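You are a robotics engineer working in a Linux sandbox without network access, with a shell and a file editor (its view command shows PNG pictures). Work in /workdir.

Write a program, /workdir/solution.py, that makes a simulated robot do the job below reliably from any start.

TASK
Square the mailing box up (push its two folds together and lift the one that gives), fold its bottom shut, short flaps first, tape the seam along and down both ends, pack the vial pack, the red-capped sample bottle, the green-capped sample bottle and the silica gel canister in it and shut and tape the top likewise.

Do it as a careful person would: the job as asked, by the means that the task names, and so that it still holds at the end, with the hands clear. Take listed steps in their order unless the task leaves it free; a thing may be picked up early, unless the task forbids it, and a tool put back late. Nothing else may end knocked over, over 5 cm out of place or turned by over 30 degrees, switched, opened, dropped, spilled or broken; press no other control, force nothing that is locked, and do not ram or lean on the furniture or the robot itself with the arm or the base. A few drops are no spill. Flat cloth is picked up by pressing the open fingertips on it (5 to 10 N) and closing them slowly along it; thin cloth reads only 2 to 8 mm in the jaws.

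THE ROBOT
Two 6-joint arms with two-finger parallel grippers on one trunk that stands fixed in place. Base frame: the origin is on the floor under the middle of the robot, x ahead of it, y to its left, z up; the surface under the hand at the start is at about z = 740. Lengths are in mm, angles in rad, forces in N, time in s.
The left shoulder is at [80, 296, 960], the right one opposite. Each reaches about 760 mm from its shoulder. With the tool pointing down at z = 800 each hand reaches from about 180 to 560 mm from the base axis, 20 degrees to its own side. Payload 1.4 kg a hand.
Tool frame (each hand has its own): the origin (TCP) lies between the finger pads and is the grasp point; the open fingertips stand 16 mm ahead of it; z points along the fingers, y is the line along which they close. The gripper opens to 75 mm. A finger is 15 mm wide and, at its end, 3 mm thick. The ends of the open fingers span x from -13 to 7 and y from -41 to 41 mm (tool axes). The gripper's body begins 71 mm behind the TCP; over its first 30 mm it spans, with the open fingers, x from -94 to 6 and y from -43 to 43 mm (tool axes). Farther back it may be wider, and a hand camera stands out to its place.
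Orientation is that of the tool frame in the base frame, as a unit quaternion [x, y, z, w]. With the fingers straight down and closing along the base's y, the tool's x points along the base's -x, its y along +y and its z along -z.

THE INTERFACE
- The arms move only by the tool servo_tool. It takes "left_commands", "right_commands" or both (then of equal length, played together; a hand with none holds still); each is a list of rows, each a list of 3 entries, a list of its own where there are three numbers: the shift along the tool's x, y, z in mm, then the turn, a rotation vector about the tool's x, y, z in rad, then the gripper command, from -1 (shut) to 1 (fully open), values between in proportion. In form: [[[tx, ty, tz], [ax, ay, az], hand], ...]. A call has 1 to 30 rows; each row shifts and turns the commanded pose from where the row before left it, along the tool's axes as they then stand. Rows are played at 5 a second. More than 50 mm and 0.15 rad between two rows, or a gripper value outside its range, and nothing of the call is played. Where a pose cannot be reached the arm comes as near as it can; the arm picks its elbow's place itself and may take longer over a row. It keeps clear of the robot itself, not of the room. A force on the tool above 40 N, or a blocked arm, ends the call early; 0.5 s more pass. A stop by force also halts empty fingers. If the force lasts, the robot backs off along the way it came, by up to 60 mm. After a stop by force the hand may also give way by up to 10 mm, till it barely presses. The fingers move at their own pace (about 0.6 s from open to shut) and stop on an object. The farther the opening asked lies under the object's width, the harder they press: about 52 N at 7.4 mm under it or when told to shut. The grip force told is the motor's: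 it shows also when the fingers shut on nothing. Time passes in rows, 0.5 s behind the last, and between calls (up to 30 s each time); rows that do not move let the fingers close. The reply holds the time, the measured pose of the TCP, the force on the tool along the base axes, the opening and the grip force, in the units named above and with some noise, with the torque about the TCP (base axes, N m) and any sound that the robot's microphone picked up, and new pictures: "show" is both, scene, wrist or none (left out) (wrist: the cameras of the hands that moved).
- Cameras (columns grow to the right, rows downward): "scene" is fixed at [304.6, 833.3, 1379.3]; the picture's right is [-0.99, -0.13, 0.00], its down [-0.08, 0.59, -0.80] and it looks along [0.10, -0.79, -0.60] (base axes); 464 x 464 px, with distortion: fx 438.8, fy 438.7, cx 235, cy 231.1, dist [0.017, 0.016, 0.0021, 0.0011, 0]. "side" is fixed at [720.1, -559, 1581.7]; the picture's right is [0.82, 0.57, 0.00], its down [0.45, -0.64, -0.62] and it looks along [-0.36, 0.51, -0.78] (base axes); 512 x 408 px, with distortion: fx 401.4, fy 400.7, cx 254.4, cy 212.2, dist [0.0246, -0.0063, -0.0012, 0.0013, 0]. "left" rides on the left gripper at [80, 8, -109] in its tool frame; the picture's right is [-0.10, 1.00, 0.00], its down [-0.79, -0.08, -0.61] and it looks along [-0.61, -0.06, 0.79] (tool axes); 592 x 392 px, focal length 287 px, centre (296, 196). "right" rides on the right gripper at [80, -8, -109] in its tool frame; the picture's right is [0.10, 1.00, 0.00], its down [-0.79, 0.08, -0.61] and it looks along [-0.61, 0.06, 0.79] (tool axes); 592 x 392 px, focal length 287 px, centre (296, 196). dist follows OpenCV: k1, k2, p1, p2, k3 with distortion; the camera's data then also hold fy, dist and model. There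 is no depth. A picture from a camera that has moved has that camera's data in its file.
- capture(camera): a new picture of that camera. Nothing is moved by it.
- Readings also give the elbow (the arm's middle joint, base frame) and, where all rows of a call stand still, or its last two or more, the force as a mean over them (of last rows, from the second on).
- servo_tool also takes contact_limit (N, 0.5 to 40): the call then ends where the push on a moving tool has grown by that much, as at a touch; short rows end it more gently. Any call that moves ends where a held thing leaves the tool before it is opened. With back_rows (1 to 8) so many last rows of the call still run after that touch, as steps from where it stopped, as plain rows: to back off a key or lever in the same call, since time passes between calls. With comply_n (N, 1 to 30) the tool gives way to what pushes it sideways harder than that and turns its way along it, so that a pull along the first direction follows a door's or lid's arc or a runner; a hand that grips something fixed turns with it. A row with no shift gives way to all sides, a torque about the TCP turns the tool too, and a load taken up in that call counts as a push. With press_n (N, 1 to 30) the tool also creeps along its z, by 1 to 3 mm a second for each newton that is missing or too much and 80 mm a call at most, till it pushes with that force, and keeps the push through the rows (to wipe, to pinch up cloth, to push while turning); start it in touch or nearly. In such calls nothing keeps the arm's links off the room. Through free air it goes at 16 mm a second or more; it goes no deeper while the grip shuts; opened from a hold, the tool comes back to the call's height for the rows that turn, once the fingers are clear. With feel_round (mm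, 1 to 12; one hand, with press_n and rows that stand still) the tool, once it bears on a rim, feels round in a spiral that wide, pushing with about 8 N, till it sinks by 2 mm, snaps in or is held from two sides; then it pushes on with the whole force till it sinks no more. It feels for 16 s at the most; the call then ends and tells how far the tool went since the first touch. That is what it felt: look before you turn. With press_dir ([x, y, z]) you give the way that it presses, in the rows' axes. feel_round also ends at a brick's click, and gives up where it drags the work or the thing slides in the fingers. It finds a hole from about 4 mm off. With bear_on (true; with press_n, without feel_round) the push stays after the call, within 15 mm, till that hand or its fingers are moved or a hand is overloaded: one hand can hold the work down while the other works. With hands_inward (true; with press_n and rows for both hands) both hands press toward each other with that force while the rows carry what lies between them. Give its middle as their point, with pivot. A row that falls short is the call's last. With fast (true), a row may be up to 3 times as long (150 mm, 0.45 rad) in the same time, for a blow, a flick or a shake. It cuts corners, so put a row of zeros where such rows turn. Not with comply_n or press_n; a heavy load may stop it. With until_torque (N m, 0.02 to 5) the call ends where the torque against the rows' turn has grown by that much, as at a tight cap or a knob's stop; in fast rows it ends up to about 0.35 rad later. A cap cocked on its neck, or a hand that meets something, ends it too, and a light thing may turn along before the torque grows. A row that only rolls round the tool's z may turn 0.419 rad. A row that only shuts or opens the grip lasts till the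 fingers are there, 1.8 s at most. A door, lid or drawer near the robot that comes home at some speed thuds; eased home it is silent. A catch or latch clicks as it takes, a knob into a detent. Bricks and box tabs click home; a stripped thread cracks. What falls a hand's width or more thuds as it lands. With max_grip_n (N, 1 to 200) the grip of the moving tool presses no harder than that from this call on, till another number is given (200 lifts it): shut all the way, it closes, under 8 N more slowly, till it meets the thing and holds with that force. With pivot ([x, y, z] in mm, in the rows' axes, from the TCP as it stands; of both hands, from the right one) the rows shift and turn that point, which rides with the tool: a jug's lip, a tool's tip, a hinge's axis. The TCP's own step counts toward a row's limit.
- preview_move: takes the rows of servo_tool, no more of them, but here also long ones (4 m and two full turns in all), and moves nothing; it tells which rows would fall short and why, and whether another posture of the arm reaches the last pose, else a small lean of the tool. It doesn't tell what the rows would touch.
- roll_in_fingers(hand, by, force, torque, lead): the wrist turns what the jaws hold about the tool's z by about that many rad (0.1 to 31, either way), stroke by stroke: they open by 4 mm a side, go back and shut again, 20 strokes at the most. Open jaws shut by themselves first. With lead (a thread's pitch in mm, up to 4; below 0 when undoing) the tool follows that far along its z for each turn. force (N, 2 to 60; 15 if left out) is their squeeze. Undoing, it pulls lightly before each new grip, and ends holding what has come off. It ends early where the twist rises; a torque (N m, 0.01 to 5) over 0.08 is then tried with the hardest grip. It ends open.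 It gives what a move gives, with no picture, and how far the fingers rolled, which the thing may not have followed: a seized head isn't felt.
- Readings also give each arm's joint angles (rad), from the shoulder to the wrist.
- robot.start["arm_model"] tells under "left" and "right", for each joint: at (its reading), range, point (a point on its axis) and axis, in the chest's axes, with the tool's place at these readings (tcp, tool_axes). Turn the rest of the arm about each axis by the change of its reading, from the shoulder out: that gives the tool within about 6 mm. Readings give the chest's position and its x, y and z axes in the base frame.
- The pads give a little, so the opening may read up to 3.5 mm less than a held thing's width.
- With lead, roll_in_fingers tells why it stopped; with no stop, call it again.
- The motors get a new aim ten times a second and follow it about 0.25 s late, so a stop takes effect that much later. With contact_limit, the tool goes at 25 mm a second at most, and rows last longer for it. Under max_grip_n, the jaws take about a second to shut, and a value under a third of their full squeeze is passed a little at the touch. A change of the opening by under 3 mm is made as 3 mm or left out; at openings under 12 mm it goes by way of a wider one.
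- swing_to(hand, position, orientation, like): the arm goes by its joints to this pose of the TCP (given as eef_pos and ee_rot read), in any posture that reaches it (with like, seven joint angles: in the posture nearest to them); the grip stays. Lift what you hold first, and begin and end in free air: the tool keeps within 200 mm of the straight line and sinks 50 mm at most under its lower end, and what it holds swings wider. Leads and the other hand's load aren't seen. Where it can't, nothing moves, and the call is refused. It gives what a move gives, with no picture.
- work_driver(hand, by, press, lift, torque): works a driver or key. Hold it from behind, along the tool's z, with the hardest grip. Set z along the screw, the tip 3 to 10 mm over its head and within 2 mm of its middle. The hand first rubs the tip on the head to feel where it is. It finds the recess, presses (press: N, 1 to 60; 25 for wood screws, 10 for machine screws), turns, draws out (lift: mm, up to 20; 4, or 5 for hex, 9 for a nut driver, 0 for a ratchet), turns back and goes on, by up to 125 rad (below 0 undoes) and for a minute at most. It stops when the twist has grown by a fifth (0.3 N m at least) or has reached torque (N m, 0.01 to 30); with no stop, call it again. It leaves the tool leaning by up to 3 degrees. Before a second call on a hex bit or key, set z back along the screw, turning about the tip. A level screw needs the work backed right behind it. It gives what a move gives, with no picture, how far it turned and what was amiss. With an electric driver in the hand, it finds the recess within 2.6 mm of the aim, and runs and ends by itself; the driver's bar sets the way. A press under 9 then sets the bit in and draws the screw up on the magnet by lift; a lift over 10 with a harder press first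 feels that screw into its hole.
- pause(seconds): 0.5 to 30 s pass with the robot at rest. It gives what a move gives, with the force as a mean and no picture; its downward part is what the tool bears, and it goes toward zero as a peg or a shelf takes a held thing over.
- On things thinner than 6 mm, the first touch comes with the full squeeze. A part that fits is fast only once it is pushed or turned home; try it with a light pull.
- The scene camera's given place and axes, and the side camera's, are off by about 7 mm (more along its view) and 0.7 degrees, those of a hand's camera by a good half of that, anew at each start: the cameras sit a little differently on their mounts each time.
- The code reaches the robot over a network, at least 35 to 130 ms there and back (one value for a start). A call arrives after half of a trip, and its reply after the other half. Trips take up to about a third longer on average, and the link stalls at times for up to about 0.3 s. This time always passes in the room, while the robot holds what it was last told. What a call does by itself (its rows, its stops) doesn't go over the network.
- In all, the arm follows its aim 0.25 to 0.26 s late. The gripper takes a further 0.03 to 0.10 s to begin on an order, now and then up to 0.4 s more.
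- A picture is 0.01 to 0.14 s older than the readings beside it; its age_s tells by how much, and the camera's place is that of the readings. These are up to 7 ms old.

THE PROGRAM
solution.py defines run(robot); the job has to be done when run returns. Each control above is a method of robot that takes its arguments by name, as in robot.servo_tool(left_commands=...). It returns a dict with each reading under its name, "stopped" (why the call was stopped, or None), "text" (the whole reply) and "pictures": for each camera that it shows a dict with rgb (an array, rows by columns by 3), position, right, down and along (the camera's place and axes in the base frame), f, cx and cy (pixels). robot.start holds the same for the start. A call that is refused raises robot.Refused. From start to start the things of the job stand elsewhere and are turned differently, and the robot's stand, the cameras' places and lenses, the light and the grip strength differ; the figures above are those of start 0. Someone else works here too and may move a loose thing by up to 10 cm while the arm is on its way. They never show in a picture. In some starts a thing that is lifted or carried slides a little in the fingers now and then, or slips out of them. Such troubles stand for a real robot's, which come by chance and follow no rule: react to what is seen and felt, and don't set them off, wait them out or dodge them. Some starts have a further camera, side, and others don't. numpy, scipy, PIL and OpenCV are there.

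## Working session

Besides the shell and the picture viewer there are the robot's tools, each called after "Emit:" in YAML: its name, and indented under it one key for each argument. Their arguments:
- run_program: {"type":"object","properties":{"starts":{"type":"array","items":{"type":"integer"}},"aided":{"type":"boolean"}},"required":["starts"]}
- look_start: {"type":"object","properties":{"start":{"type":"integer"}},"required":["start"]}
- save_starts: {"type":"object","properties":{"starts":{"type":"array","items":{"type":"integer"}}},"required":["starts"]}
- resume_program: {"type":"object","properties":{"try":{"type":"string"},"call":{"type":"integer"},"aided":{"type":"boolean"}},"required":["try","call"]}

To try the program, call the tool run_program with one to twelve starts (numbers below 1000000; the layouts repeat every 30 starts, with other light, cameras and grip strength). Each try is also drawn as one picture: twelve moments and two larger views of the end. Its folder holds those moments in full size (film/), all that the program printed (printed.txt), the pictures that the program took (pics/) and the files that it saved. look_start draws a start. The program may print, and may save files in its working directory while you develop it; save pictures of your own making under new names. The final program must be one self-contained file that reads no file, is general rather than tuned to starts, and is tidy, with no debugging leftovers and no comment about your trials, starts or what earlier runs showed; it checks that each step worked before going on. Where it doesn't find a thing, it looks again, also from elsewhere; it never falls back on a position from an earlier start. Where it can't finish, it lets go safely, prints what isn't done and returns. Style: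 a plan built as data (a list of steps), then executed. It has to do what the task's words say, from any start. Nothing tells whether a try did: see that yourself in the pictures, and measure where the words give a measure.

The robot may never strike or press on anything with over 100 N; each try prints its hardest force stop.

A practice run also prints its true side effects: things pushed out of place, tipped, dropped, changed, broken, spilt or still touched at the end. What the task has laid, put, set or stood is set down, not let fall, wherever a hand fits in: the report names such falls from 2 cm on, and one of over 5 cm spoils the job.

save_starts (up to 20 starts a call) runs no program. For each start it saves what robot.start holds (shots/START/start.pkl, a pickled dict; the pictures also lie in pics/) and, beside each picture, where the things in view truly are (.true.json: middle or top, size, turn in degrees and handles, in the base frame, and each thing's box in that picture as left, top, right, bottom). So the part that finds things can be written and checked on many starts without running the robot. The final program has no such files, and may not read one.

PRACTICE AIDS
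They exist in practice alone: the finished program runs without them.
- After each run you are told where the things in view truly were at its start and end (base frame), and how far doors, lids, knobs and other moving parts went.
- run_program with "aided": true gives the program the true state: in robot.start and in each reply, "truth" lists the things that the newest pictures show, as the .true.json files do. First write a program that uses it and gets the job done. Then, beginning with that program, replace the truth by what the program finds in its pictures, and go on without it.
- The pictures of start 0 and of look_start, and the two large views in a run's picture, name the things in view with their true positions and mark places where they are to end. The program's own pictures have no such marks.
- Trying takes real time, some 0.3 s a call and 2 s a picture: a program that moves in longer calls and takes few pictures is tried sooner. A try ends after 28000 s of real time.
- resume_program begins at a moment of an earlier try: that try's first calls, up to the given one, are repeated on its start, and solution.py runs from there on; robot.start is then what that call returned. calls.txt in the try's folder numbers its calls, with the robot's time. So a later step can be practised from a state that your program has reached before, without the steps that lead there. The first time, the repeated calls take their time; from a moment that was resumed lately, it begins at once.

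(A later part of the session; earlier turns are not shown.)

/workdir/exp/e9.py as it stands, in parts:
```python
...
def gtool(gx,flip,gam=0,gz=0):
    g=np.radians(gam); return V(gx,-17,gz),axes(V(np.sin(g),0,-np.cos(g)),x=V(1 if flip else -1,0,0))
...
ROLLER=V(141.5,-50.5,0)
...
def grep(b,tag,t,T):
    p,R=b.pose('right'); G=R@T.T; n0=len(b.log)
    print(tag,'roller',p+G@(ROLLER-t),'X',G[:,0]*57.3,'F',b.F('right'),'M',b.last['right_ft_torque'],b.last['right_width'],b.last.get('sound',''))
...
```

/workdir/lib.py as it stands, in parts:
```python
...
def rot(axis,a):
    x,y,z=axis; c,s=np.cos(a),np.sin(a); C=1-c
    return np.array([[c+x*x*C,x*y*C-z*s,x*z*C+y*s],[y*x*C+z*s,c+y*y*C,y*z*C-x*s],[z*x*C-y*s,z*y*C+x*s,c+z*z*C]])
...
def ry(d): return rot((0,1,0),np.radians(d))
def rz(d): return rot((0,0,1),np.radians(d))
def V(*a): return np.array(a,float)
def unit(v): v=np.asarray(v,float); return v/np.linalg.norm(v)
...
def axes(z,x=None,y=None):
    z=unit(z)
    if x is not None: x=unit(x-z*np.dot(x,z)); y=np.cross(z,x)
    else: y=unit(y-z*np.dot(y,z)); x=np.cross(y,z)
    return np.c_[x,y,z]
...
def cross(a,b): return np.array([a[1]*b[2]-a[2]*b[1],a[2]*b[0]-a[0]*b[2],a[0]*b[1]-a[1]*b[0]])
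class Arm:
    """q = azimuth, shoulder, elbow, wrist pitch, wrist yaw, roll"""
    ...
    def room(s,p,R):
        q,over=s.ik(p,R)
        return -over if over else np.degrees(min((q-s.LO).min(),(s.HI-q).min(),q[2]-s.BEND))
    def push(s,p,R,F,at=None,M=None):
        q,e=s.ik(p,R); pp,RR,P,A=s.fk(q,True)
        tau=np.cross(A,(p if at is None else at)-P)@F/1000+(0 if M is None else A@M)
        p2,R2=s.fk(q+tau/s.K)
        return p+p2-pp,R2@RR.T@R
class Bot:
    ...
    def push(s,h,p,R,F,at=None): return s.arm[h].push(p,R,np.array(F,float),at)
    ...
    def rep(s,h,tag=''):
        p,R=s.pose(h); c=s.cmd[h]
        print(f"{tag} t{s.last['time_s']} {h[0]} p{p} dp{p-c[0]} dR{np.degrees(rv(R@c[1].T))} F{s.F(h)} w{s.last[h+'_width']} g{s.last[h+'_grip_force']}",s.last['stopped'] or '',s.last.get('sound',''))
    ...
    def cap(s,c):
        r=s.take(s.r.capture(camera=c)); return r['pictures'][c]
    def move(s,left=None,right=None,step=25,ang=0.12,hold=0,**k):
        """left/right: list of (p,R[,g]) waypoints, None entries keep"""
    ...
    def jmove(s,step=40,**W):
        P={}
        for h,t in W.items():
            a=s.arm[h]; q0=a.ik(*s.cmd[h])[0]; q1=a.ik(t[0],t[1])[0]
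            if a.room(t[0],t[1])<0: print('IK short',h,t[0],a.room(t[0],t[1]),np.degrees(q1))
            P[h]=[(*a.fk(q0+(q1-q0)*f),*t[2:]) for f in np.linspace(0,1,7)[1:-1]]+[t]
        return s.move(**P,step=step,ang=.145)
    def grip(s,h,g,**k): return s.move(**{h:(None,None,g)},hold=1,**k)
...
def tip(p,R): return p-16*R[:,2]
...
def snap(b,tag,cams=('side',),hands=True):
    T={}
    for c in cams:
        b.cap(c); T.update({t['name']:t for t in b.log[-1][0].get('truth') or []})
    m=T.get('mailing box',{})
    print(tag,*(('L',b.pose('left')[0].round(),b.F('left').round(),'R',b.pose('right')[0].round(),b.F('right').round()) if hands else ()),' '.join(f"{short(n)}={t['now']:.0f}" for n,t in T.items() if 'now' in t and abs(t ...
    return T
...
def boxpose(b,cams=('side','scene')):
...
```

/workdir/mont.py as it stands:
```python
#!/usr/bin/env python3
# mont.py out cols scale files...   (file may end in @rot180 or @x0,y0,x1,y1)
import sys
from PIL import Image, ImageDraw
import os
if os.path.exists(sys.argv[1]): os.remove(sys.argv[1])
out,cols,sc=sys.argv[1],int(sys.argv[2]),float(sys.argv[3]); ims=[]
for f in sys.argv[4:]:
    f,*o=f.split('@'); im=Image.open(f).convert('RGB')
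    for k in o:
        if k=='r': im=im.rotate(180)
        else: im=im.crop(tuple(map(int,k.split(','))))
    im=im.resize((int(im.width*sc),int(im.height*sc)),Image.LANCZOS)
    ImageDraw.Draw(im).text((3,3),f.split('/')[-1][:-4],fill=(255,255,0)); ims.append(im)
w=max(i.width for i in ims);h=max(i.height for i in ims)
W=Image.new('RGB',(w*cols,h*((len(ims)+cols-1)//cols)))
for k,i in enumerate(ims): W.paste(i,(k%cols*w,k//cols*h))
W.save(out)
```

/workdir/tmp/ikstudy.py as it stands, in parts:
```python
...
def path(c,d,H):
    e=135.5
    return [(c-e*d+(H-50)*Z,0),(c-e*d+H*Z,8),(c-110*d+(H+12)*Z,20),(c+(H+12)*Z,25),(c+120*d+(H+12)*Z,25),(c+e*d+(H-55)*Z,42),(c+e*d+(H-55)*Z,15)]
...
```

Emit:
resume_program:
  try: "runs/013_start0"
  call: 19
  aided: true

```text
start 0: the program ran to its end; ended at 116 s after 31 calls; force stops 1, the hardest at 40 N; side effects: post gun is still touched; picture: runs/015_start0/film.png
truly, at the start (base frame, mm): mailing box middle [427.0, 32.0, 742.0], turned -87.0 degrees; vial pack middle [358.0, 258.0, 759.0], turned -87.0 degrees; mailing box inside top [383.0, 30.0, 828.0], turned -87.0 degrees; red-capped sample bottle middle [301.0, -331.0, 775.0], turned -74.0 degrees; green-capped sample bottle middle [554.0, 244.0, 775.0], turned 61.0 degrees; silica gel canister middle [598.0, 375.0, 761.0], turned -93.0 degrees; mailing box back bottom flap middle [341.0, -142.0, 752.0], turned to 0.0 degrees (shut 90.0, open 0.0); mailing box right bottom flap middle [347.0, -177.0, 745.0], turned to -0.0 degrees (shut 90.0, open 0.0); mailing box back wall middle [435.0, -138.0, 752.0], turned to 178.0 degrees (shut 90.0, open 0.0); mailing box right wall middle [437.0, -173.0, 745.0], turned to 2.0 degrees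 (shut 90.0, open 0.0); mailing box front bottom flap middle [333.0, 28.0, 742.0], turned to 0.0 degrees (shut 90.0, open 0.0); mailing box left bottom flap middle [336.0, 63.0, 749.0], turned to 0.0 degrees (shut 90.0, open 0.0); mailing box left wall middle [426.0, 67.0, 749.0], turned to 2.0 degrees (shut 90.0, open 0.0); mailing box back top flap middle [529.0, -133.0, 752.0], turned to 0.0 degrees (shut 90.0, open 0.0); mailing box right top flap middle [527.0, -169.0, 745.0], turned to -0.0 degrees (shut 90.0, open 0.0); mailing box front top flap middle [521.0, 36.0, 742.0], turned to 0.0 degrees (shut 90.0, open 0.0)
truly, at the end (base frame, mm): mailing box middle [460.0, 46.0, 742.0], turned -102.0 degrees; vial pack middle [358.0, 258.0, 759.0], turned -87.0 degrees; mailing box inside top [417.0, 56.0, 828.0], turned -102.0 degrees; red-capped sample bottle middle [301.0, -331.0, 775.0], turned -74.0 degrees; green-capped sample bottle middle [554.0, 244.0, 775.0], turned 61.0 degrees; silica gel canister middle [598.0, 375.0, 761.0], turned -93.0 degrees; blue tape gun middle [520.0, -236.0, 935.0], turned -158.0 degrees; mailing box left bottom flap middle [380.0, 100.0, 749.0], turned to 0.0 degrees (shut 90.0, open 0.0); mailing box left wall middle [468.0, 81.0, 749.0], turned to 2.0 degrees (shut 90.0, open 0.0); mailing box front bottom flap middle [369.0, 66.0, 742.0], turned to 0.0 degrees (shut 90.0, open 0.0); mailing box left top flap middle [556.0, 61.0, 749.0], turned to 0.1 degrees (shut 90.0, open 0.0); mailing box back top flap middle [515.0, -140.0, 751.0], turned to 0.3 degrees (shut 90.0, open 0.0); mailing box front top flap middle [552.0, 26.0, 742.0], turned to 0.0 degrees (shut 90.0, open 0.0); mailing box back wall middle [424.0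, -120.0, 752.0], turned to 178.0 degrees (shut 90.0, open 0.0); mailing box back bottom flap middle [332.0, -99.0, 751.0], turned to 0.4 degrees (shut 90.0, open 0.0); packing leaflet middle [841.0, -2.0, 873.0], turned -92.0 degrees
truly, parts that move: mailing box back bottom flap turns from 90 (shut) to 0 (open) degrees: 0 at the start, 0 to 0.4 on the way, 0.4 at the end; mailing box right bottom flap turns from 90 (shut) to 0 (open) degrees: -0 at the start, -0 to -0 on the way, -0 at the end; mailing box back wall turns from 90 (shut) to 0 (open) degrees: 178 at the start, 178 to 178 on the way, 178 at the end; mailing box right wall turns from 90 (shut) to 0 (open) degrees: 2 at the start, 2 to 2 on the way, 2 at the end; mailing box front bottom flap turns from 90 (shut) to 0 (open) degrees: 0 at the start, 0 to 0 on the way, 0 at the end; mailing box left bottom flap turns from 90 (shut) to 0 (open) degrees: 0 at the start, 0 to 0 on the way, 0 at the end; mailing box left wall turns from 90 (shut) to 0 (open) degrees: 2 at the start, 2 to 2 on the way, 2 at the end; mailing box back top flap turns from 90 (shut) to 0 (open) degrees: 0 at the start, 0 to 0.4 on the way, 0.3 at the end
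t': 81, 'foot_top_z': [743.0, 1038.0]}
  TXT right hand out of reach, approached as far as the arm can: row 4 (row 4: joint 4 at its end (1 is at the shoulder); short by 8.0 mm and 0.035 rad)
lift roller [ 477.9 -171.5  769.6] X [ 31.6 -30.3 -37. ] F [ 2.5 -0.4 -1. ] M [-0.41, -0.31, 0.1] 21.8 
up roller [ 566.  -223.5  764.3] X [ 22.1 -20.5 -48.7] F [-1.7  0.2  2.7] M [-0.27, -0.06, -0.06] 21.8 
  TXT stopped in row 18 (right hand): the force on the tool passed its limit at 40 N (the readings are from after the stop); the commanded pose is now the measured one
STOPPED stopped in row 18 (right hand): the force on the tool passed its limit at 40 N (the readings are from after the stop); the commanded pose is now the measured one
press 35 16 roller [ 472.3 -254.1  687.5] X [  9.  -25.7 -50.4] F [ 0.6 -0.7  4.4] M [-0.65, 0.55, 0.05] 21.8 
roll roller [ 393.2 -192.4  686.9] X [  8.7 -29.3 -48.5] F [ 1.9 -2.1  9.3] M [-1.61, 0.65, 0.44] 21.8 
    {'name': 'blue tape gun', 'centre': [385.0, -165.0, 851.0], 'size': [307.0, 125.0, 58.0], 'yaw': -114.0, 'tilt': 39, 'foot_top_z': [731.0, 970.0]}
lift roller [ 479.4 -145.   810.7] X [ 25.4 -21.8 -46.5] F [-1.  -0.1 -3.3] M [0.27, 0.06, -0.03] 21.8 
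up roller [ 531.  -199.6  805.6] X [  9.7  -6.9 -56.1] F [-1.5  0.8 -4.3] M [0.25, -0.11, 0.0] 21.8 
press 10 16 roller [ 403.3 -196.   685.5] X [-14.6  -6.1 -55.1] F [-2.4 -0.1 -1.3] M [0.08, 0.0, 0.02] 21.8 
roll roller [ 348.7 -165.8  680.9] X [-15.4  -9.5 -54.4] F [ 1.3  0.5 -5.6] M [0.19, -0.17, 0.02] 21.8 
    {'name': 'blue tape gun', 'centre': [410.0, -199.0, 834.0], 'size': [307.0, 125.0, 58.0], 'yaw': -141.0, 'tilt': 32, 'foot_top_z': [724.0, 944.0]}
lift roller [ 478.8 -149.6  802.1] X [  8.8  -6.5 -56.2] F [-0.3 -0.4 -5.7] M [0.23, -0.07, 0.01] 21.8 
up roller [ 524.6 -198.6  798.6] X [ -9.3  10.7 -55.5] F [-1.7  1.  -3.6] M [0.14, -0.17, -0.03] 21.8 
press -15 16 roller [ 483.3 -211.5  701.3] X [-16.8   7.2 -54.3] F [ 0.   0.  -4.3] M [0.13, -0.16, 0.0] 21.8 
roll roller [ 424.9 -169.2  701.1] X [-18.8   6.2 -53.8] F [ 1.5 -0.8 -4.1] M [0.07, -0.06, 0.0] 21.8 
    {'name': 'blue tape gun', 'centre': [492.0, -243.0, 838.0], 'size': [307.0, 125.0, 58.0], 'yaw': -157.0, 'tilt': 44, 'foot_top_z': [704.0, 972.0]}
    {'name': 'packing leaflet', 'centre': [841.0, -2.0, 873.0], 'size': [420.0, 193.0, 265.0], 'yaw': -92.0, 'tilt': 0, 'foot_top_z': [740.0, 1005.0]}
lift roller [ 475.1 -150.6  796.9] X [ -9.6  10.5 -55.5] F [ 0.  -0.4 -4.2] M [0.14, -0.11, 0.01] 21.8
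```

```bash
cd /workdir; ./pic 15 left 5 1.2 150,100,450,320; cp tmp/m.png tmp/m2.png;  ./pic 15 side 5 1.64 150,130,370,350; ./mont.py tmp/m3.png 1 1 tmp/m.png tmp/m2.png
```

```text
5
5
```

View /workdir/tmp/m3.png

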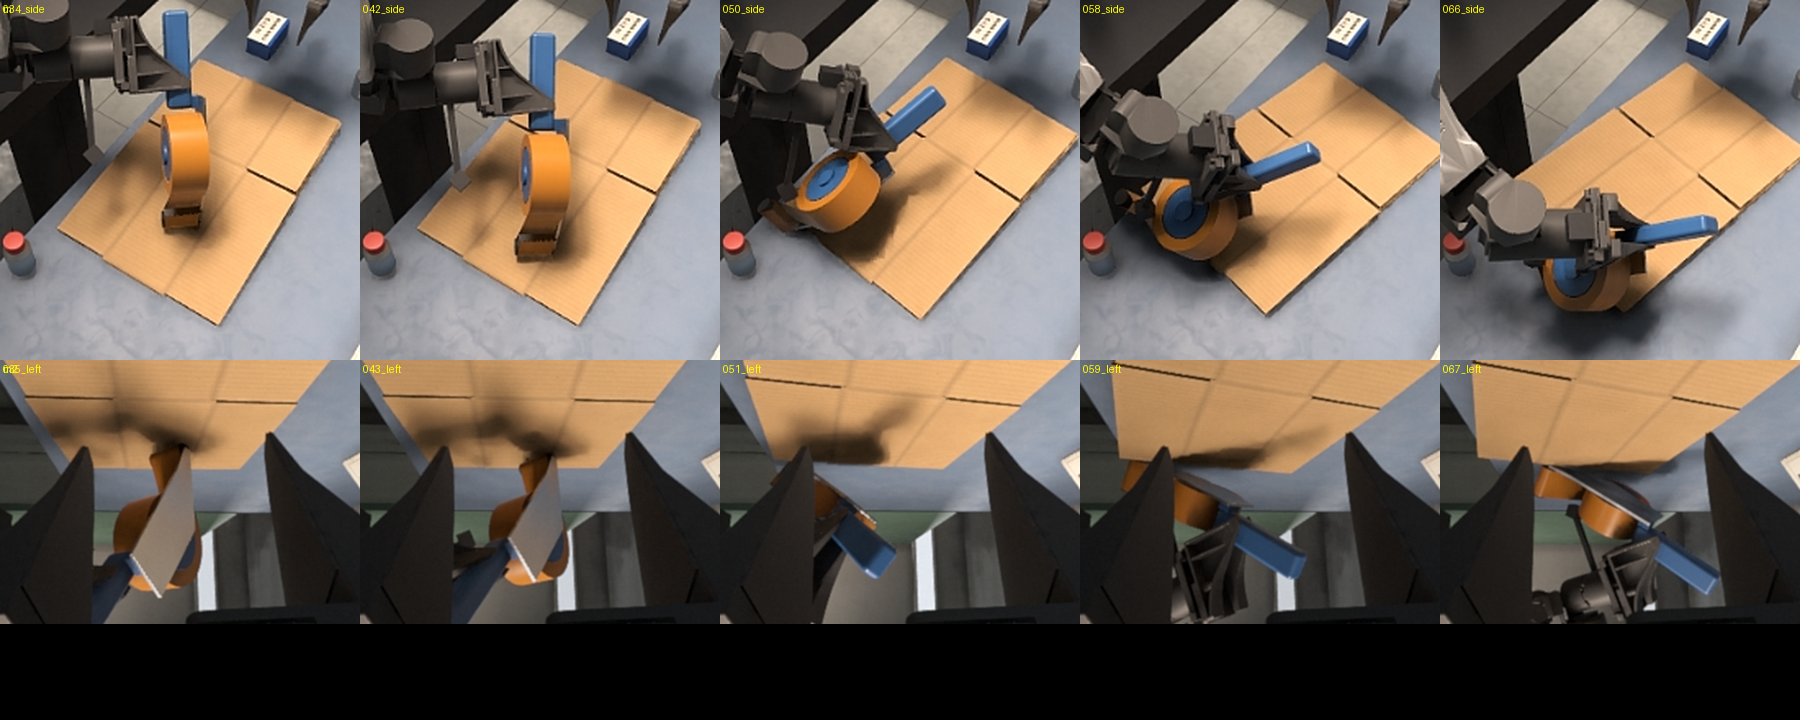

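```bash
cd /workdir; head -14 runs/015_start0/printed.txt | cut -c1-200; cat exp/gun.py > exp/e9.py; cat >> exp/e9.py <<'E'
def main(b):
    t,T=gtool(-62,1)
    # gun flat in the air, nose toward the left hand
    G=rz(95); nose=V(450,20,860)
    b.move(left=(V(400,300,950),D,1))
    p=nose+G@(t-ROLLER); b.move(right=b.arm['right'].push(p,G@T,5.3*Z,nose+G@(V(20,-5,-5)-ROLLER))); grep(b,'held',t,T)
    for az,el,dist in ((-90,85,110),(-90,55,110),(-90,25,110),(-60,40,110),(-30,40,110),(0,40,110),(-115,45,120)):
        look=rz(az)@V(np.cos(np.radians(el)),0,-np.sin(np.radians(el)))
        R=rz(az)@ry(-(90-el-22))@D; cam=nose-look*(dist+50); p=cam-R@V(80,8,-109)
        print(az,el,b.arm['left'].room(p,R))
        if b.arm['left'].room(p,R)>2: b.move(left=(p,R)); b.cap('left')
E
./mk exp/e9.py 13 14; sed -n 10,16p runs/013_start0/calls.txt
```

```text
  TXT left hand out of reach, approached as far as the arm can: row 16 (row 16: joint 4 at its end (1 is at the shoulder); short by 18.0 mm and 0.07 rad)
  TXT right hand out of reach, approached as far as the arm can: row 12 (row 12: joint 4 at its end (1 is at the shoulder); short by 8.0 mm and 0.052 rad)
up roller [ 515.9 -200.9  782.2] X [ 28.  -29.  -40.8] F [ 2.6  0.  -6.1] M [0.25, 0.11, 0.04] 21.8 
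press 60 6 roller [ 512.5 -188.2  770.8] X [ 30.4 -28.4 -39.4] F [-0.1 -1.3  4.1] M [-0.54, -0.28, -0.11] 21.8 
roll roller [ 454.9 -139.5  772.8] X [ 28.7 -28.2 -40.8] F [ 1.7  0.3 -0.3] M [-0.34, -0.39, 0.04] 21.8 
    {'name': 'blue tape gun', 'centre': [413.0, -99.0, 900.0], 'size': [307.0, 125.0, 58.0], 'yaw': -51.0, 'tilt': 86, 'foot_top_z': [745.0, 1055.0]}
lift roller [ 457.1 -154.7  790.2] X [ 26.8 -29.3 -41.4] F [-0.5  0.  -5.8] M [0.25, 0.14, 0.06] 21.8 
up roller [ 511.2 -202.6  779.8] X [ 27.5 -29.4 -40.8] F [-2.9 -0.1 -3.2] M [0.24, 0.18, 0.0] 21.8 
  TXT stopped in row 23 (right hand): the arm was blocked; the commanded pose is now the measured one
STOPPED stopped in row 23 (right hand): the arm was blocked; the commanded pose is now the measured one
press 60 16 roller [ 503.  -173.1  771.2] X [ 32.5 -27.1 -38.7] F [-0.1 -1.   3.5] M [-0.17, -0.25, -0.02] 21.8 
  TXT right hand out of reach, approached as far as the arm can: row 6 (row 6: joint 4 at its end (1 is at the shoulder); short by 12.0 mm and 0.017 rad)
roll roller [ 489.  -168.2  768.2] X [ 32.7 -30.1 -36.2] F [ 1.7 -1.   7.5] M [-0.71, -0.41, 0.05] 21.8 
    {'name': 'blue tape gun', 'centre': [431.0, -122.0, 891.0], 'size': [307.0, 125.0, 58.0], 'yaw': -56.0, 'tilt': 81, 'foot_top_z': [743.0, 1038.0]}
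/workdir/runs/013_start0 29.3 14 29.3 s servo_tool
10 23.5 s servo_tool
11 25.1 s servo_tool
12 26.6 s servo_tool
13 26.6 s capture
14 29.3 s servo_tool
15 29.4 s capture
16 29.5 s capture
```

Emit:
resume_program:
  try: "runs/013_start0"
  call: 14
  aided: true

```text
start 0: the program ran to its end; ended at 49 s after 14 calls; force stops 0; side effects: post gun is still touched; picture: runs/016_start0/film.png
truly, at the start (base frame, mm): mailing box middle [427.0, 32.0, 742.0], turned -87.0 degrees; vial pack middle [358.0, 258.0, 759.0], turned -87.0 degrees; mailing box inside top [383.0, 30.0, 828.0], turned -87.0 degrees; red-capped sample bottle middle [301.0, -331.0, 775.0], turned -74.0 degrees; green-capped sample bottle middle [554.0, 244.0, 775.0], turned 61.0 degrees; silica gel canister middle [598.0, 375.0, 761.0], turned -93.0 degrees; mailing box back bottom flap middle [341.0, -142.0, 752.0], turned to 0.0 degrees (shut 90.0, open 0.0); mailing box right bottom flap middle [347.0, -177.0, 745.0], turned to -0.0 degrees (shut 90.0, open 0.0); mailing box back wall middle [435.0, -138.0, 752.0], turned to 178.0 degrees (shut 90.0, open 0.0); mailing box right wall middle [437.0, -173.0, 745.0], turned to 2.0 degrees (shut 90.0, open 0.0); mailing box front bottom flap middle [333.0, 28.0, 742.0], turned to 0.0 degrees (shut 90.0, open 0.0); mailing box left bottom flap middle [336.0, 63.0, 749.0], turned to 0.0 degrees (shut 90.0, open 0.0); mailing box left wall middle [426.0, 67.0, 749.0], turned to 2.0 degrees (shut 90.0, open 0.0); mailing box back top flap middle [529.0, -133.0, 752.0], turned to 0.0 degrees (shut 90.0, open 0.0); mailing box right top flap middle [527.0, -169.0, 745.0], turned to -0.0 degrees (shut 90.0, open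 0.0); mailing box front top flap middle [521.0, 36.0, 742.0], turned to 0.0 degrees (shut 90.0, open 0.0)
truly, at the end (base frame, mm): mailing box middle [427.0, 32.0, 742.0], turned -87.0 degrees; vial pack middle [358.0, 258.0, 759.0], turned -87.0 degrees; mailing box inside top [383.0, 30.0, 828.0], turned -87.0 degrees; red-capped sample bottle middle [301.0, -331.0, 775.0], turned -74.0 degrees; green-capped sample bottle middle [554.0, 244.0, 775.0], turned 61.0 degrees; silica gel canister middle [598.0, 375.0, 761.0], turned -93.0 degrees; blue tape gun middle [416.0, -134.0, 860.0], turned 94.0 degrees; mailing box right wall middle [437.0, -173.0, 745.0], turned to 2.0 degrees (shut 90.0, open 0.0); mailing box back wall middle [435.0, -138.0, 752.0], turned to 178.0 degrees (shut 90.0, open 0.0); mailing box right top flap middle [527.0, -169.0, 745.0], turned to -0.0 degrees (shut 90.0, open 0.0); mailing box right bottom flap middle [347.0, -177.0, 745.0], turned to -0.0 degrees (shut 90.0, open 0.0); mailing box back top flap middle [529.0, -133.0, 752.0], turned to 0.0 degrees (shut 90.0, open 0.0); mailing box back bottom flap middle [341.0, -142.0, 752.0], turned to 0.0 degrees (shut 90.0, open 0.0); mailing box left wall middle [426.0, 67.0, 749.0], turned to 2.0 degrees (shut 90.0, open 0.0); mailing box left top flap middle [515.0, 71.0, 749.0], turned to 0.0 degrees (shut 90.0, open 0.0); mailing box front top flap middle [521.0, 36.0, 742.0], turned to 0.0 degrees (shut 90.0, open 0.0)
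truly, parts that move: mailing box back bottom flap turns from 90 (shut) to 0 (open) degrees: 0 at the start, 0 to 0 on the way, 0 at the end; mailing box right bottom flap turns from 90 (shut) to 0 (open) degrees: -0 at the start, -0 to -0 on the way, -0 at the end; mailing box back wall turns from 90 (shut) to 0 (open) degrees: 178 at the start, 178 to 178 on the way, 178 at the end; mailing box right wall turns from 90 (shut) to 0 (open) degrees: 2 at the start, 2 to 2 on the way, 2 at the end; mailing box front bottom flap turns from 90 (shut) to 0 (open) degrees: 0 at the start, 0 to 0 on the way, 0 at the end; mailing box left bottom flap turns from 90 (shut) to 0 (open) degrees: 0 at the start, 0 to 0 on the way, 0 at the end; mailing box left wall turns from 90 (shut) to 0 (open) degrees: 2 at the start, 2 to 2 on the way, 2 at the end; mailing box back top flap turns from 90 (shut) to 0 (open) degrees: 0 at the start, 0 to 0 on the way, 0 at the end
held roller [452.6  23.5 870. ] X [-4.9 57.1  1.1] F [ 3.7 -0.2 -3.9] M [-0.27, -0.06, -0.04] 21.8 
-90 85 -54.055378317830844
-90 55 15.827154726933152
-90 25 48.96209427435185
-60 40 47.68887700965678
-30 40 50.34919266768985
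0 40 41.669840670357836
-115 45 11.697293010698692
```

```bash
cd /workdir; ./pic 16 left 3 1.0
```

```text
6
```

View /workdir/tmp/m.png

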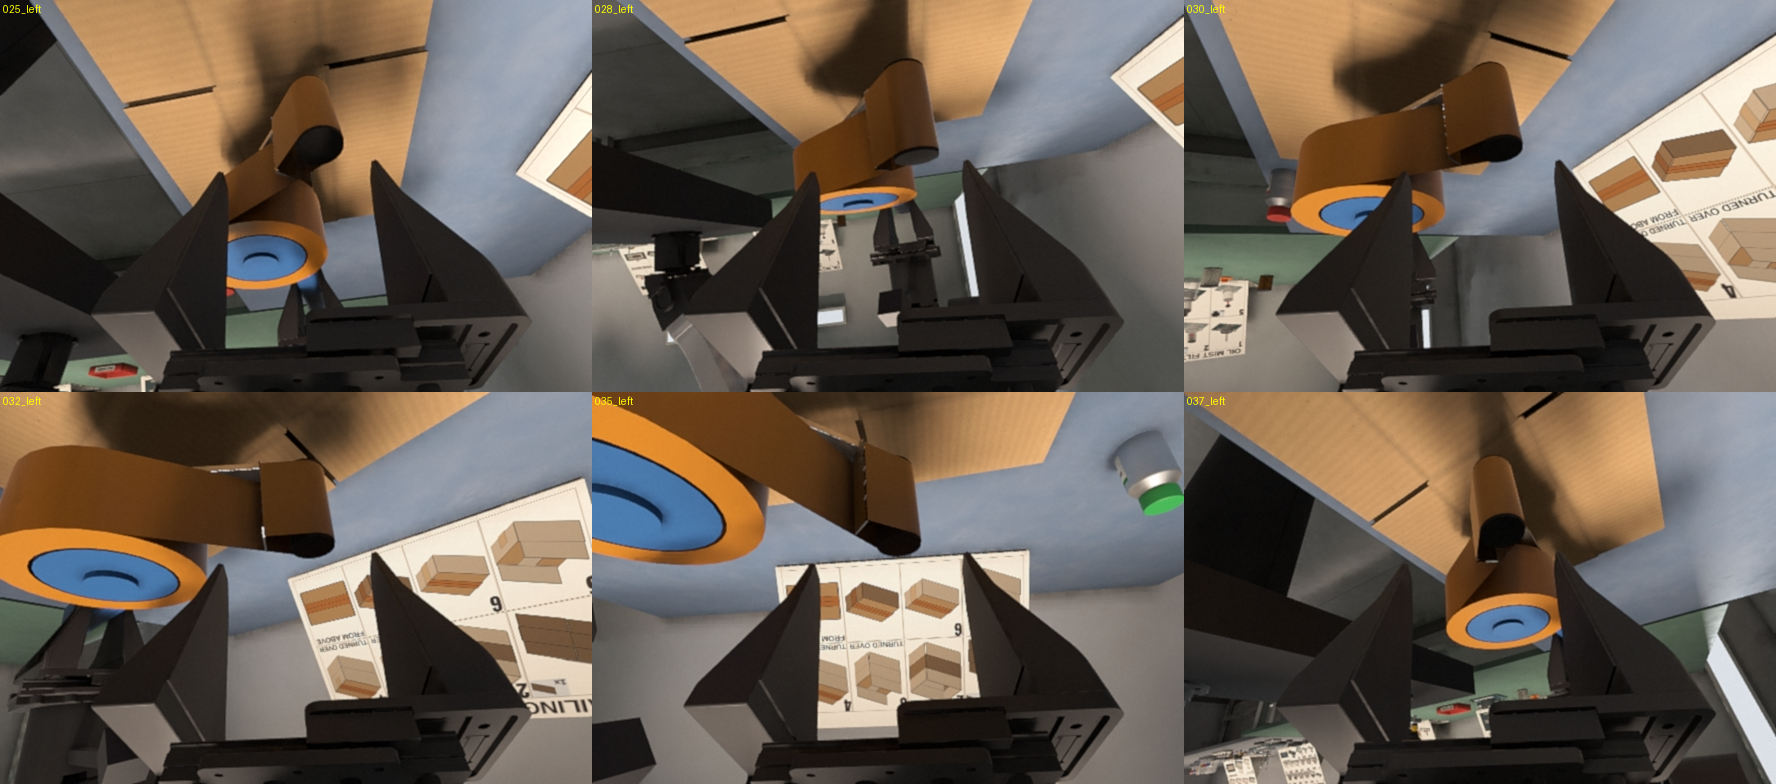

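```bash
cd /workdir
cat > exp/e10.py <<'E'
SG={'left':-1,'right':1}
def main(b):
    O,B=boxpose(b); print(O,B)
    b.move(right=(V(400,-250,980),b.cmd['right'][1]))
    u=B[:,0]*[1,1,0]; u=unit(u)*np.sign(-u[1]); w=np.cross(Z,u); t=np.radians(25); dl=25
    def pose(h,c,a,gap,F):
        s=SG[h]; R=rot(-u,np.radians(a+dl))@axes(w*np.sin(t)-s*u*np.cos(t),y=s*Z)
        return b.push(h,tip(c+s*u*(124+gap),R),R,-s*F*u,c+s*u*124)+(1,)
    both=lambda *a:{h:pose(h,*a) for h in SG}
    b.jmove(**both(O+40*Z,0,50,0)); b.move(**both(O,0,20,0)); b.move(**both(O,0,0,0),step=8,hold=1); snap(b,'touch')
    F=14
    b.move(**both(O,0,0,F),step=8,hold=1); snap(b,'squeezed')
    for z in (15,30,50,70): b.move(**both(O+z*Z,0,0,F),step=8,hold=1); snap(b,f'z{z}')
    for a in (15,30,45,60,75,90): b.move(**both(V(420,O[1],915),a,0,F),step=8,hold=1); snap(b,f'a{a}')
E
./mk exp/e10.py 11 40
```

```text
/workdir/runs/011_start0 None 40 53.0 s capture
```

Emit:
resume_program:
  try: "runs/011_start0"
  call: 40
  aided: true

```text
start 0: the program ran to its end; ended at 79 s after 29 calls; force stops 0; side effects: post carton back is still touched; picture: runs/017_start0/film.png
truly, at the start (base frame, mm): mailing box middle [427.0, 32.0, 742.0], turned -87.0 degrees; vial pack middle [358.0, 258.0, 759.0], turned -87.0 degrees; mailing box inside top [383.0, 30.0, 828.0], turned -87.0 degrees; red-capped sample bottle middle [301.0, -331.0, 775.0], turned -74.0 degrees; green-capped sample bottle middle [554.0, 244.0, 775.0], turned 61.0 degrees; silica gel canister middle [598.0, 375.0, 761.0], turned -93.0 degrees; mailing box back bottom flap middle [341.0, -142.0, 752.0], turned to 0.0 degrees (shut 90.0, open 0.0); mailing box right bottom flap middle [347.0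, -177.0, 745.0], turned to -0.0 degrees (shut 90.0, open 0.0); mailing box back wall middle [435.0, -138.0, 752.0], turned to 178.0 degrees (shut 90.0, open 0.0); mailing box right wall middle [437.0, -173.0, 745.0], turned to 2.0 degrees (shut 90.0, open 0.0); mailing box front bottom flap middle [333.0, 28.0, 742.0], turned to 0.0 degrees (shut 90.0, open 0.0); mailing box left bottom flap middle [336.0, 63.0, 749.0], turned to 0.0 degrees (shut 90.0, open 0.0); mailing box left wall middle [426.0, 67.0, 749.0], turned to 2.0 degrees (shut 90.0, open 0.0); mailing box back top flap middle [529.0, -133.0, 752.0], turned to 0.0 degrees (shut 90.0, open 0.0); mailing box right top flap middle [527.0, -169.0, 745.0], turned to -0.0 degrees (shut 90.0, open 0.0); mailing box front top flap middle [521.0, 36.0, 742.0], turned to 0.0 degrees (shut 90.0, open 0.0)
truly, at the end (base frame, mm): mailing box middle [358.0, 6.0, 862.0], turned -26.0 degrees; vial pack middle [358.0, 258.0, 759.0], turned -87.0 degrees; mailing box inside top [384.0, 60.0, 939.0], turned -26.0 degrees; red-capped sample bottle middle [301.0, -331.0, 775.0], turned -74.0 degrees; green-capped sample bottle middle [554.0, 245.0, 775.0], turned 62.0 degrees; silica gel canister middle [598.0, 375.0, 761.0], turned -93.0 degrees; mailing box front bottom flap middle [340.0, -30.0, 947.0], turned to -1.1 degrees (shut 90.0, open 0.0); mailing box left wall middle [319.0, 101.0, 894.0], turned to 58.4 degrees (shut 90.0, open 0.0); mailing box back wall middle [497.0, 88.0, 924.0], turned to 121.6 degrees (shut 90.0, open 0.0); mailing box right bottom flap middle [520.0, -41.0, 975.0], turned to 0.4 degrees (shut 90.0, open 0.0); mailing box left top flap middle [335.0, 135.0, 812.0], turned to -0.3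 degrees (shut 90.0, open 0.0); mailing box left bottom flap middle [302.0, 67.0, 975.0], turned to 0.0 degrees (shut 90.0, open 0.0); mailing box back top flap middle [514.0, 123.0, 839.0], turned to 0.0 degrees (shut 90.0, open 0.0); mailing box back bottom flap middle [480.0, 53.0, 1010.0], turned to 0.0 degrees (shut 90.0, open 0.0); mailing box right wall middle [537.0, -7.0, 893.0], turned to 58.4 degrees (shut 90.0, open 0.0); mailing box front top flap middle [376.0, 43.0, 778.0], turned to 3.7 degrees (shut 90.0, open 0.0)
truly, parts that move: mailing box back bottom flap turns from 90 (shut) to 0 (open) degrees: 0 at the start, 0 to 0 on the way, 0 at the end; mailing box right bottom flap turns from 90 (shut) to 0 (open) degrees: -0 at the start, -7.5 to 0.4 on the way, 0.4 at the end; mailing box back wall turns from 90 (shut) to 0 (open) degrees: 178 at the start, 91.1 to 178 on the way, 121.6 at the end; mailing box right wall turns from 90 (shut) to 0 (open) degrees: 2 at the start, 2 to 88.9 on the way, 58.4 at the end; mailing box front bottom flap turns from 90 (shut) to 0 (open) degrees: 0 at the start, -4.2 to 0.1 on the way, -1.1 at the end; mailing box left bottom flap turns from 90 (shut) to 0 (open) degrees: 0 at the start, 0 to 0 on the way, 0 at the end; mailing box left wall turns from 90 (shut) to 0 (open) degrees: 2 at the start, 2 to 88.9 on the way, 58.4 at the end; mailing box back top flap turns from 90 (shut) to 0 (open) degrees: 0 at the start, 0 to 0 on the way, 0 at the end
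pose rw=88 bw=92 lw=88 [426.0, 31.0, 742.0] -89.0 0
[426.5  29.  829. ] [[ 0.  0. -1.]
 [-1.  0. -0.]
 [ 0.  1.  0.]]
touch L [419. 171. 833.] [1. 2. 1.] R [ 426. -114.  833.] [ 1. -2.  0.] rw=89 lw=89 bw=91 [428.0, 30.0, 742.0] -89.0 0
squeezed L [414. 168. 833.] [-2. 14.  0.] R [ 428. -111.  834.] [  2. -13.  -0.] rw=88 lw=88 bw=92 [428.0, 31.0, 742.0] -87.0 0
z15 L [409. 165. 843.] [-2. 12. -1.] R [ 431. -112.  844.] [  2. -13.  -2.] rw=87 lw=87 bw=93 [427.0, 31.0, 751.0] -85.0 0
z30 L [407. 163. 858.] [-3. 13. -1.] R [ 434. -112.  859.] [  4. -12.  -2.] rw=86 lw=86 bw=94 [427.0, 30.0, 767.0] -83.0 1
z50 L [405. 162. 878.] [-3. 12. -2.] R [ 435. -113.  878.] [  3. -12.  -2.] rw=86 lw=86 bw=94 [427.0, 30.0, 786.0] -82.0 1
z70 L [405. 161. 899.] [-2. 12. -2.] R [ 436. -113.  898.] [  3. -12.  -2.] rw=86 lw=86 bw=94 [427.0, 30.0, 806.0] -82.0 1
a15 L [393. 145. 919.] [-1.  1. -1.] R [403. -92. 918.] [ 1. -1. -1.] lw=56 fbf=-2 rw=56 ftf=3 bw=124 [402.0, 35.0, 860.0] -48.0 52
a30 L [397. 145. 926.] [-3.  2.  1.] R [404. -90. 922.] [ 0.  0. -1.] lw=56 rw=56 bw=124 [391.0, 35.0, 862.0] -48.0 64
a45 L [402. 145. 930.] [-3. -1.  0.] R [409. -88. 933.] [-2. -0.  1.] lw=54 rw=54 bw=126 [391.0, 31.0, 864.0] -45.0 66
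a60 L [406. 146. 930.] [-2. -1.  0.] R [414. -88. 941.] [ 4. -2.  1.] lw=55 fbf=-3 rbf=-2 bw=125 rw=55 ftf=3 [372.0, 13.0, 863.0] -31.0 66
a75 L [412. 145. 931.] [-4. -2.  1.] R [420. -87. 947.] [-1. -1.  3.] fbf=-4 lw=59 bw=121 rbf=-8 rw=59 ftf=4 [365.0, 6.0, 862.0] -25.0 66
a90 L [417. 145. 932.] [ 2.  1. -1.] R [418. -88. 932.] [-2. -0. -0.] lw=58 bw=122 rw=58 ftf=4 [358.0, 6.0, 862.0] -26.0 65
```

```bash
cd /workdir; ./pic 17 side 4 1.3 100,60,420,330 1:13
```

```text
12
```

View /workdir/tmp/m.png

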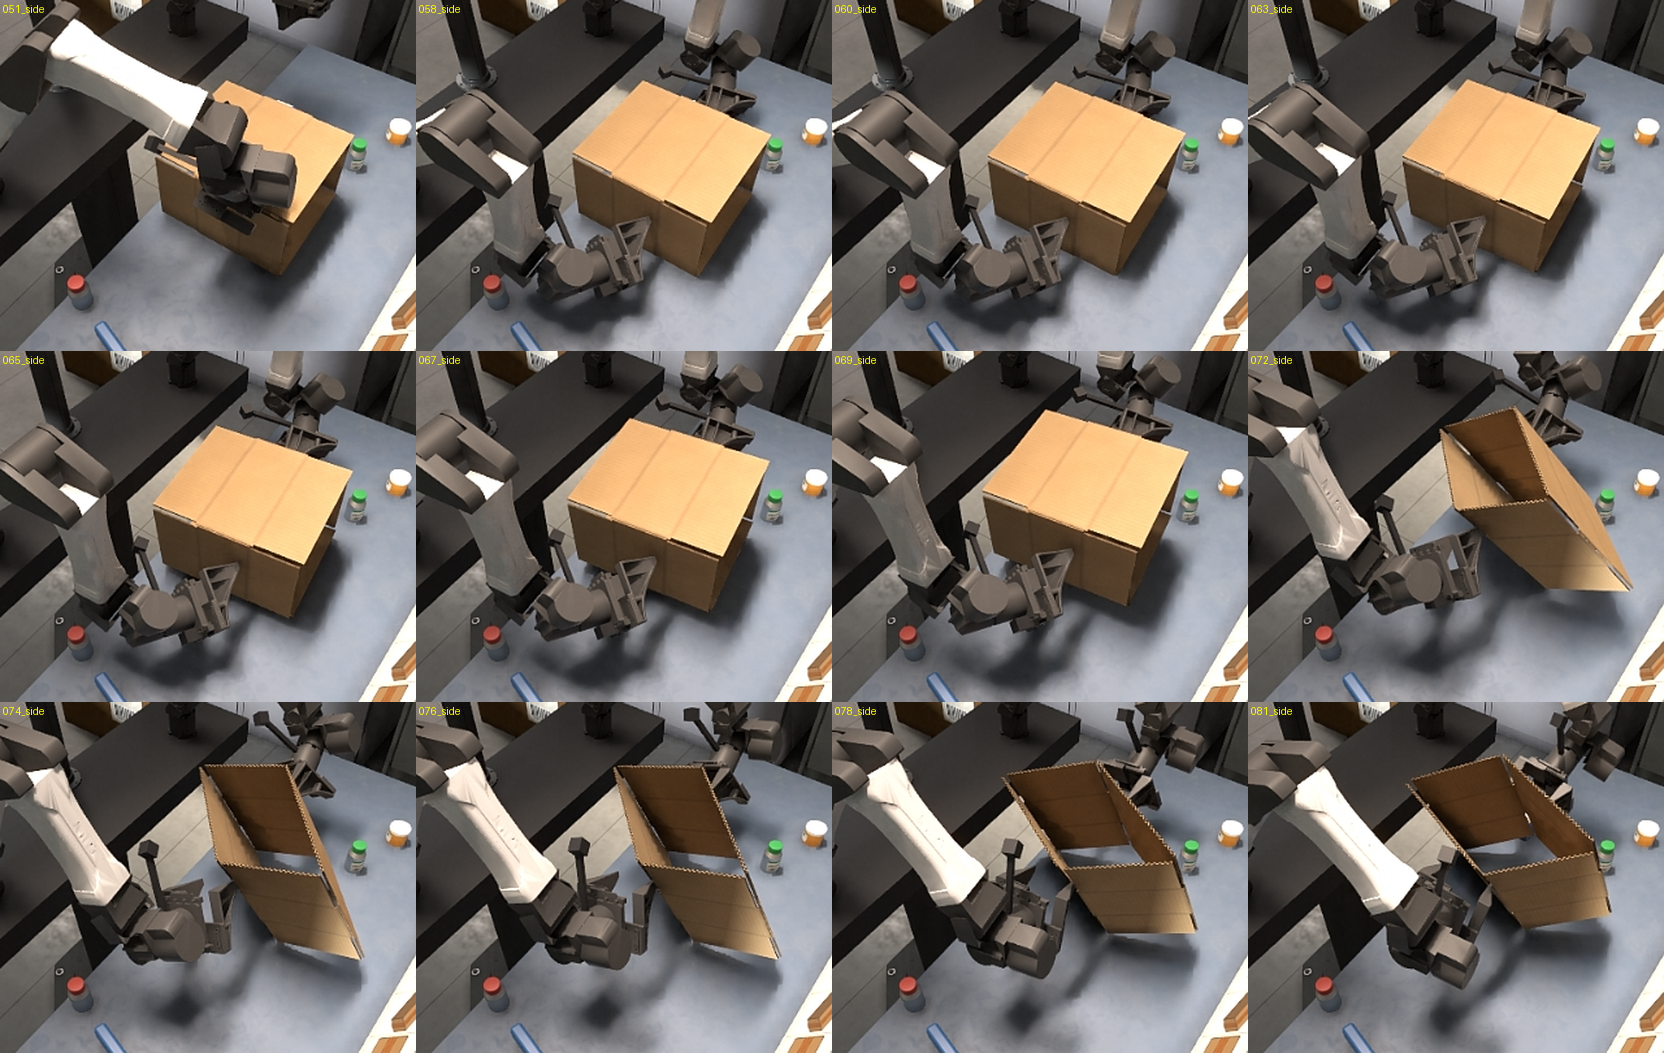

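```bash
cd /workdir; cat > tmp/s2.py <<'E'
import sys; sys.path.insert(0,'/workdir')
from lib import *
A={'left':Arm(V(60,300,959.8)),'right':Arm(V(60,-300,959.8))}
def boxat(th,c,yaw):
    # box axes: X tube axis (near->far when lying), Y long axis, Z toward pinched flap
    B=rz(yaw)@ry(th); t=np.radians(min(th,90)); return V(c[0],c[1],740+135.5*np.sin(t)+87*np.cos(t)+5),B
def toolat(O,B,a,sg,off,depth=25):
    R=axes(rz(a)@V(1,0,0),y=sg*Z); return O+B@V(-135.5+depth,off,85),B@R
res=[]
for h in A:
  for a in range(-60,61,15):
    for sg in(1,-1):
      for off in (0,):
        row=[]
        for c0,y0 in (((430,0),0),((480,0),0),((430,-60),0)):
          m=[A[h].room(*toolat(*boxat(th,np.array(c0)+(V(440,-30)-c0)*th/105,y0+(45-y0)*min(1,th/90)),a,sg,off)) for th in range(0,106,15)]
          row.append(m)
        if np.max(np.min(row,1))>-15: print(h,a,sg,*[np.round(m).astype(int) for m in row])
E
python3 tmp/s2.py
```

```text
left -60 1 [-23  21  39  55  68  73  71  59] [-15  27  44  60  72  77  72  59] [-11  29  46  61  72  76  72  59]
left -45 1 [-19  27  48  69  63  56  57  56] [-13  32  52  71  62  55  57  56] [-7 38 57 69 62 55 57 56]
left -30 1 [-12  37  50  58  39  27  28  22] [-8 41 54 59 37 25 26 22] [-1 43 48 55 35 25 27 22]
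```

```bash
cd /workdir; cat > exp/stand.py <<'E'
def stand(b,O,yaw0,c1,yaw1,over=15,verbose=True):
    h='left'; T=axes(rz(-42)@V(1,0,0),y=Z); t=V(-135.5+25,20,85)
    def at(th,f,extra=0,lift=0,back=0):
        B=rz(yaw0+(yaw1-yaw0)*f)@ry(th); a=np.radians(th); c=O[:2]+(np.array(c1)-O[:2])*f
        P=V(*c,740+135.5*np.sin(a)+87*np.cos(a)+lift); R=B@ry(extra)@T
        return P+B@t-back*R[:,2],R
    b.jmove(left=(*at(0,0,14,0,60),0)); b.move(left=at(0,0,14),step=10,hold=1); snap(b,'at')
    b.grip(h,-1); b.rep(h); snap(b,'pinched')
    for th in (15,30,45,60,75,90):
        b.move(left=at(th,th/90,over,15),step=12,ang=.08,hold=1)
        if verbose: snap(b,f'th{th}')
    b.move(left=at(90,1,over/2,0),step=6,hold=1); snap(b,'down')
    b.move(left=at(90,1,0,0),step=6,hold=1); snap(b,'down')
    b.grip(h,0); b.move(left=at(90,1,0,20,70),step=15); snap(b,'free')
E
cat exp/stand.py > exp/e10.py; cat >> exp/e10.py <<'E'
def main(b):
    O,B=boxpose(b); print(O,B)
    b.move(right=(V(350,-300,980),b.cmd['right'][1]))
    yaw0=np.degrees(np.arctan2(B[1,0],B[0,0]))+90
    stand(b,O,yaw0,(440,-30),45)
    print(boxpose(b))
E
./mk exp/e10.py 11 40
```

```text
/workdir/runs/011_start0 None 40 53.0 s capture
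```

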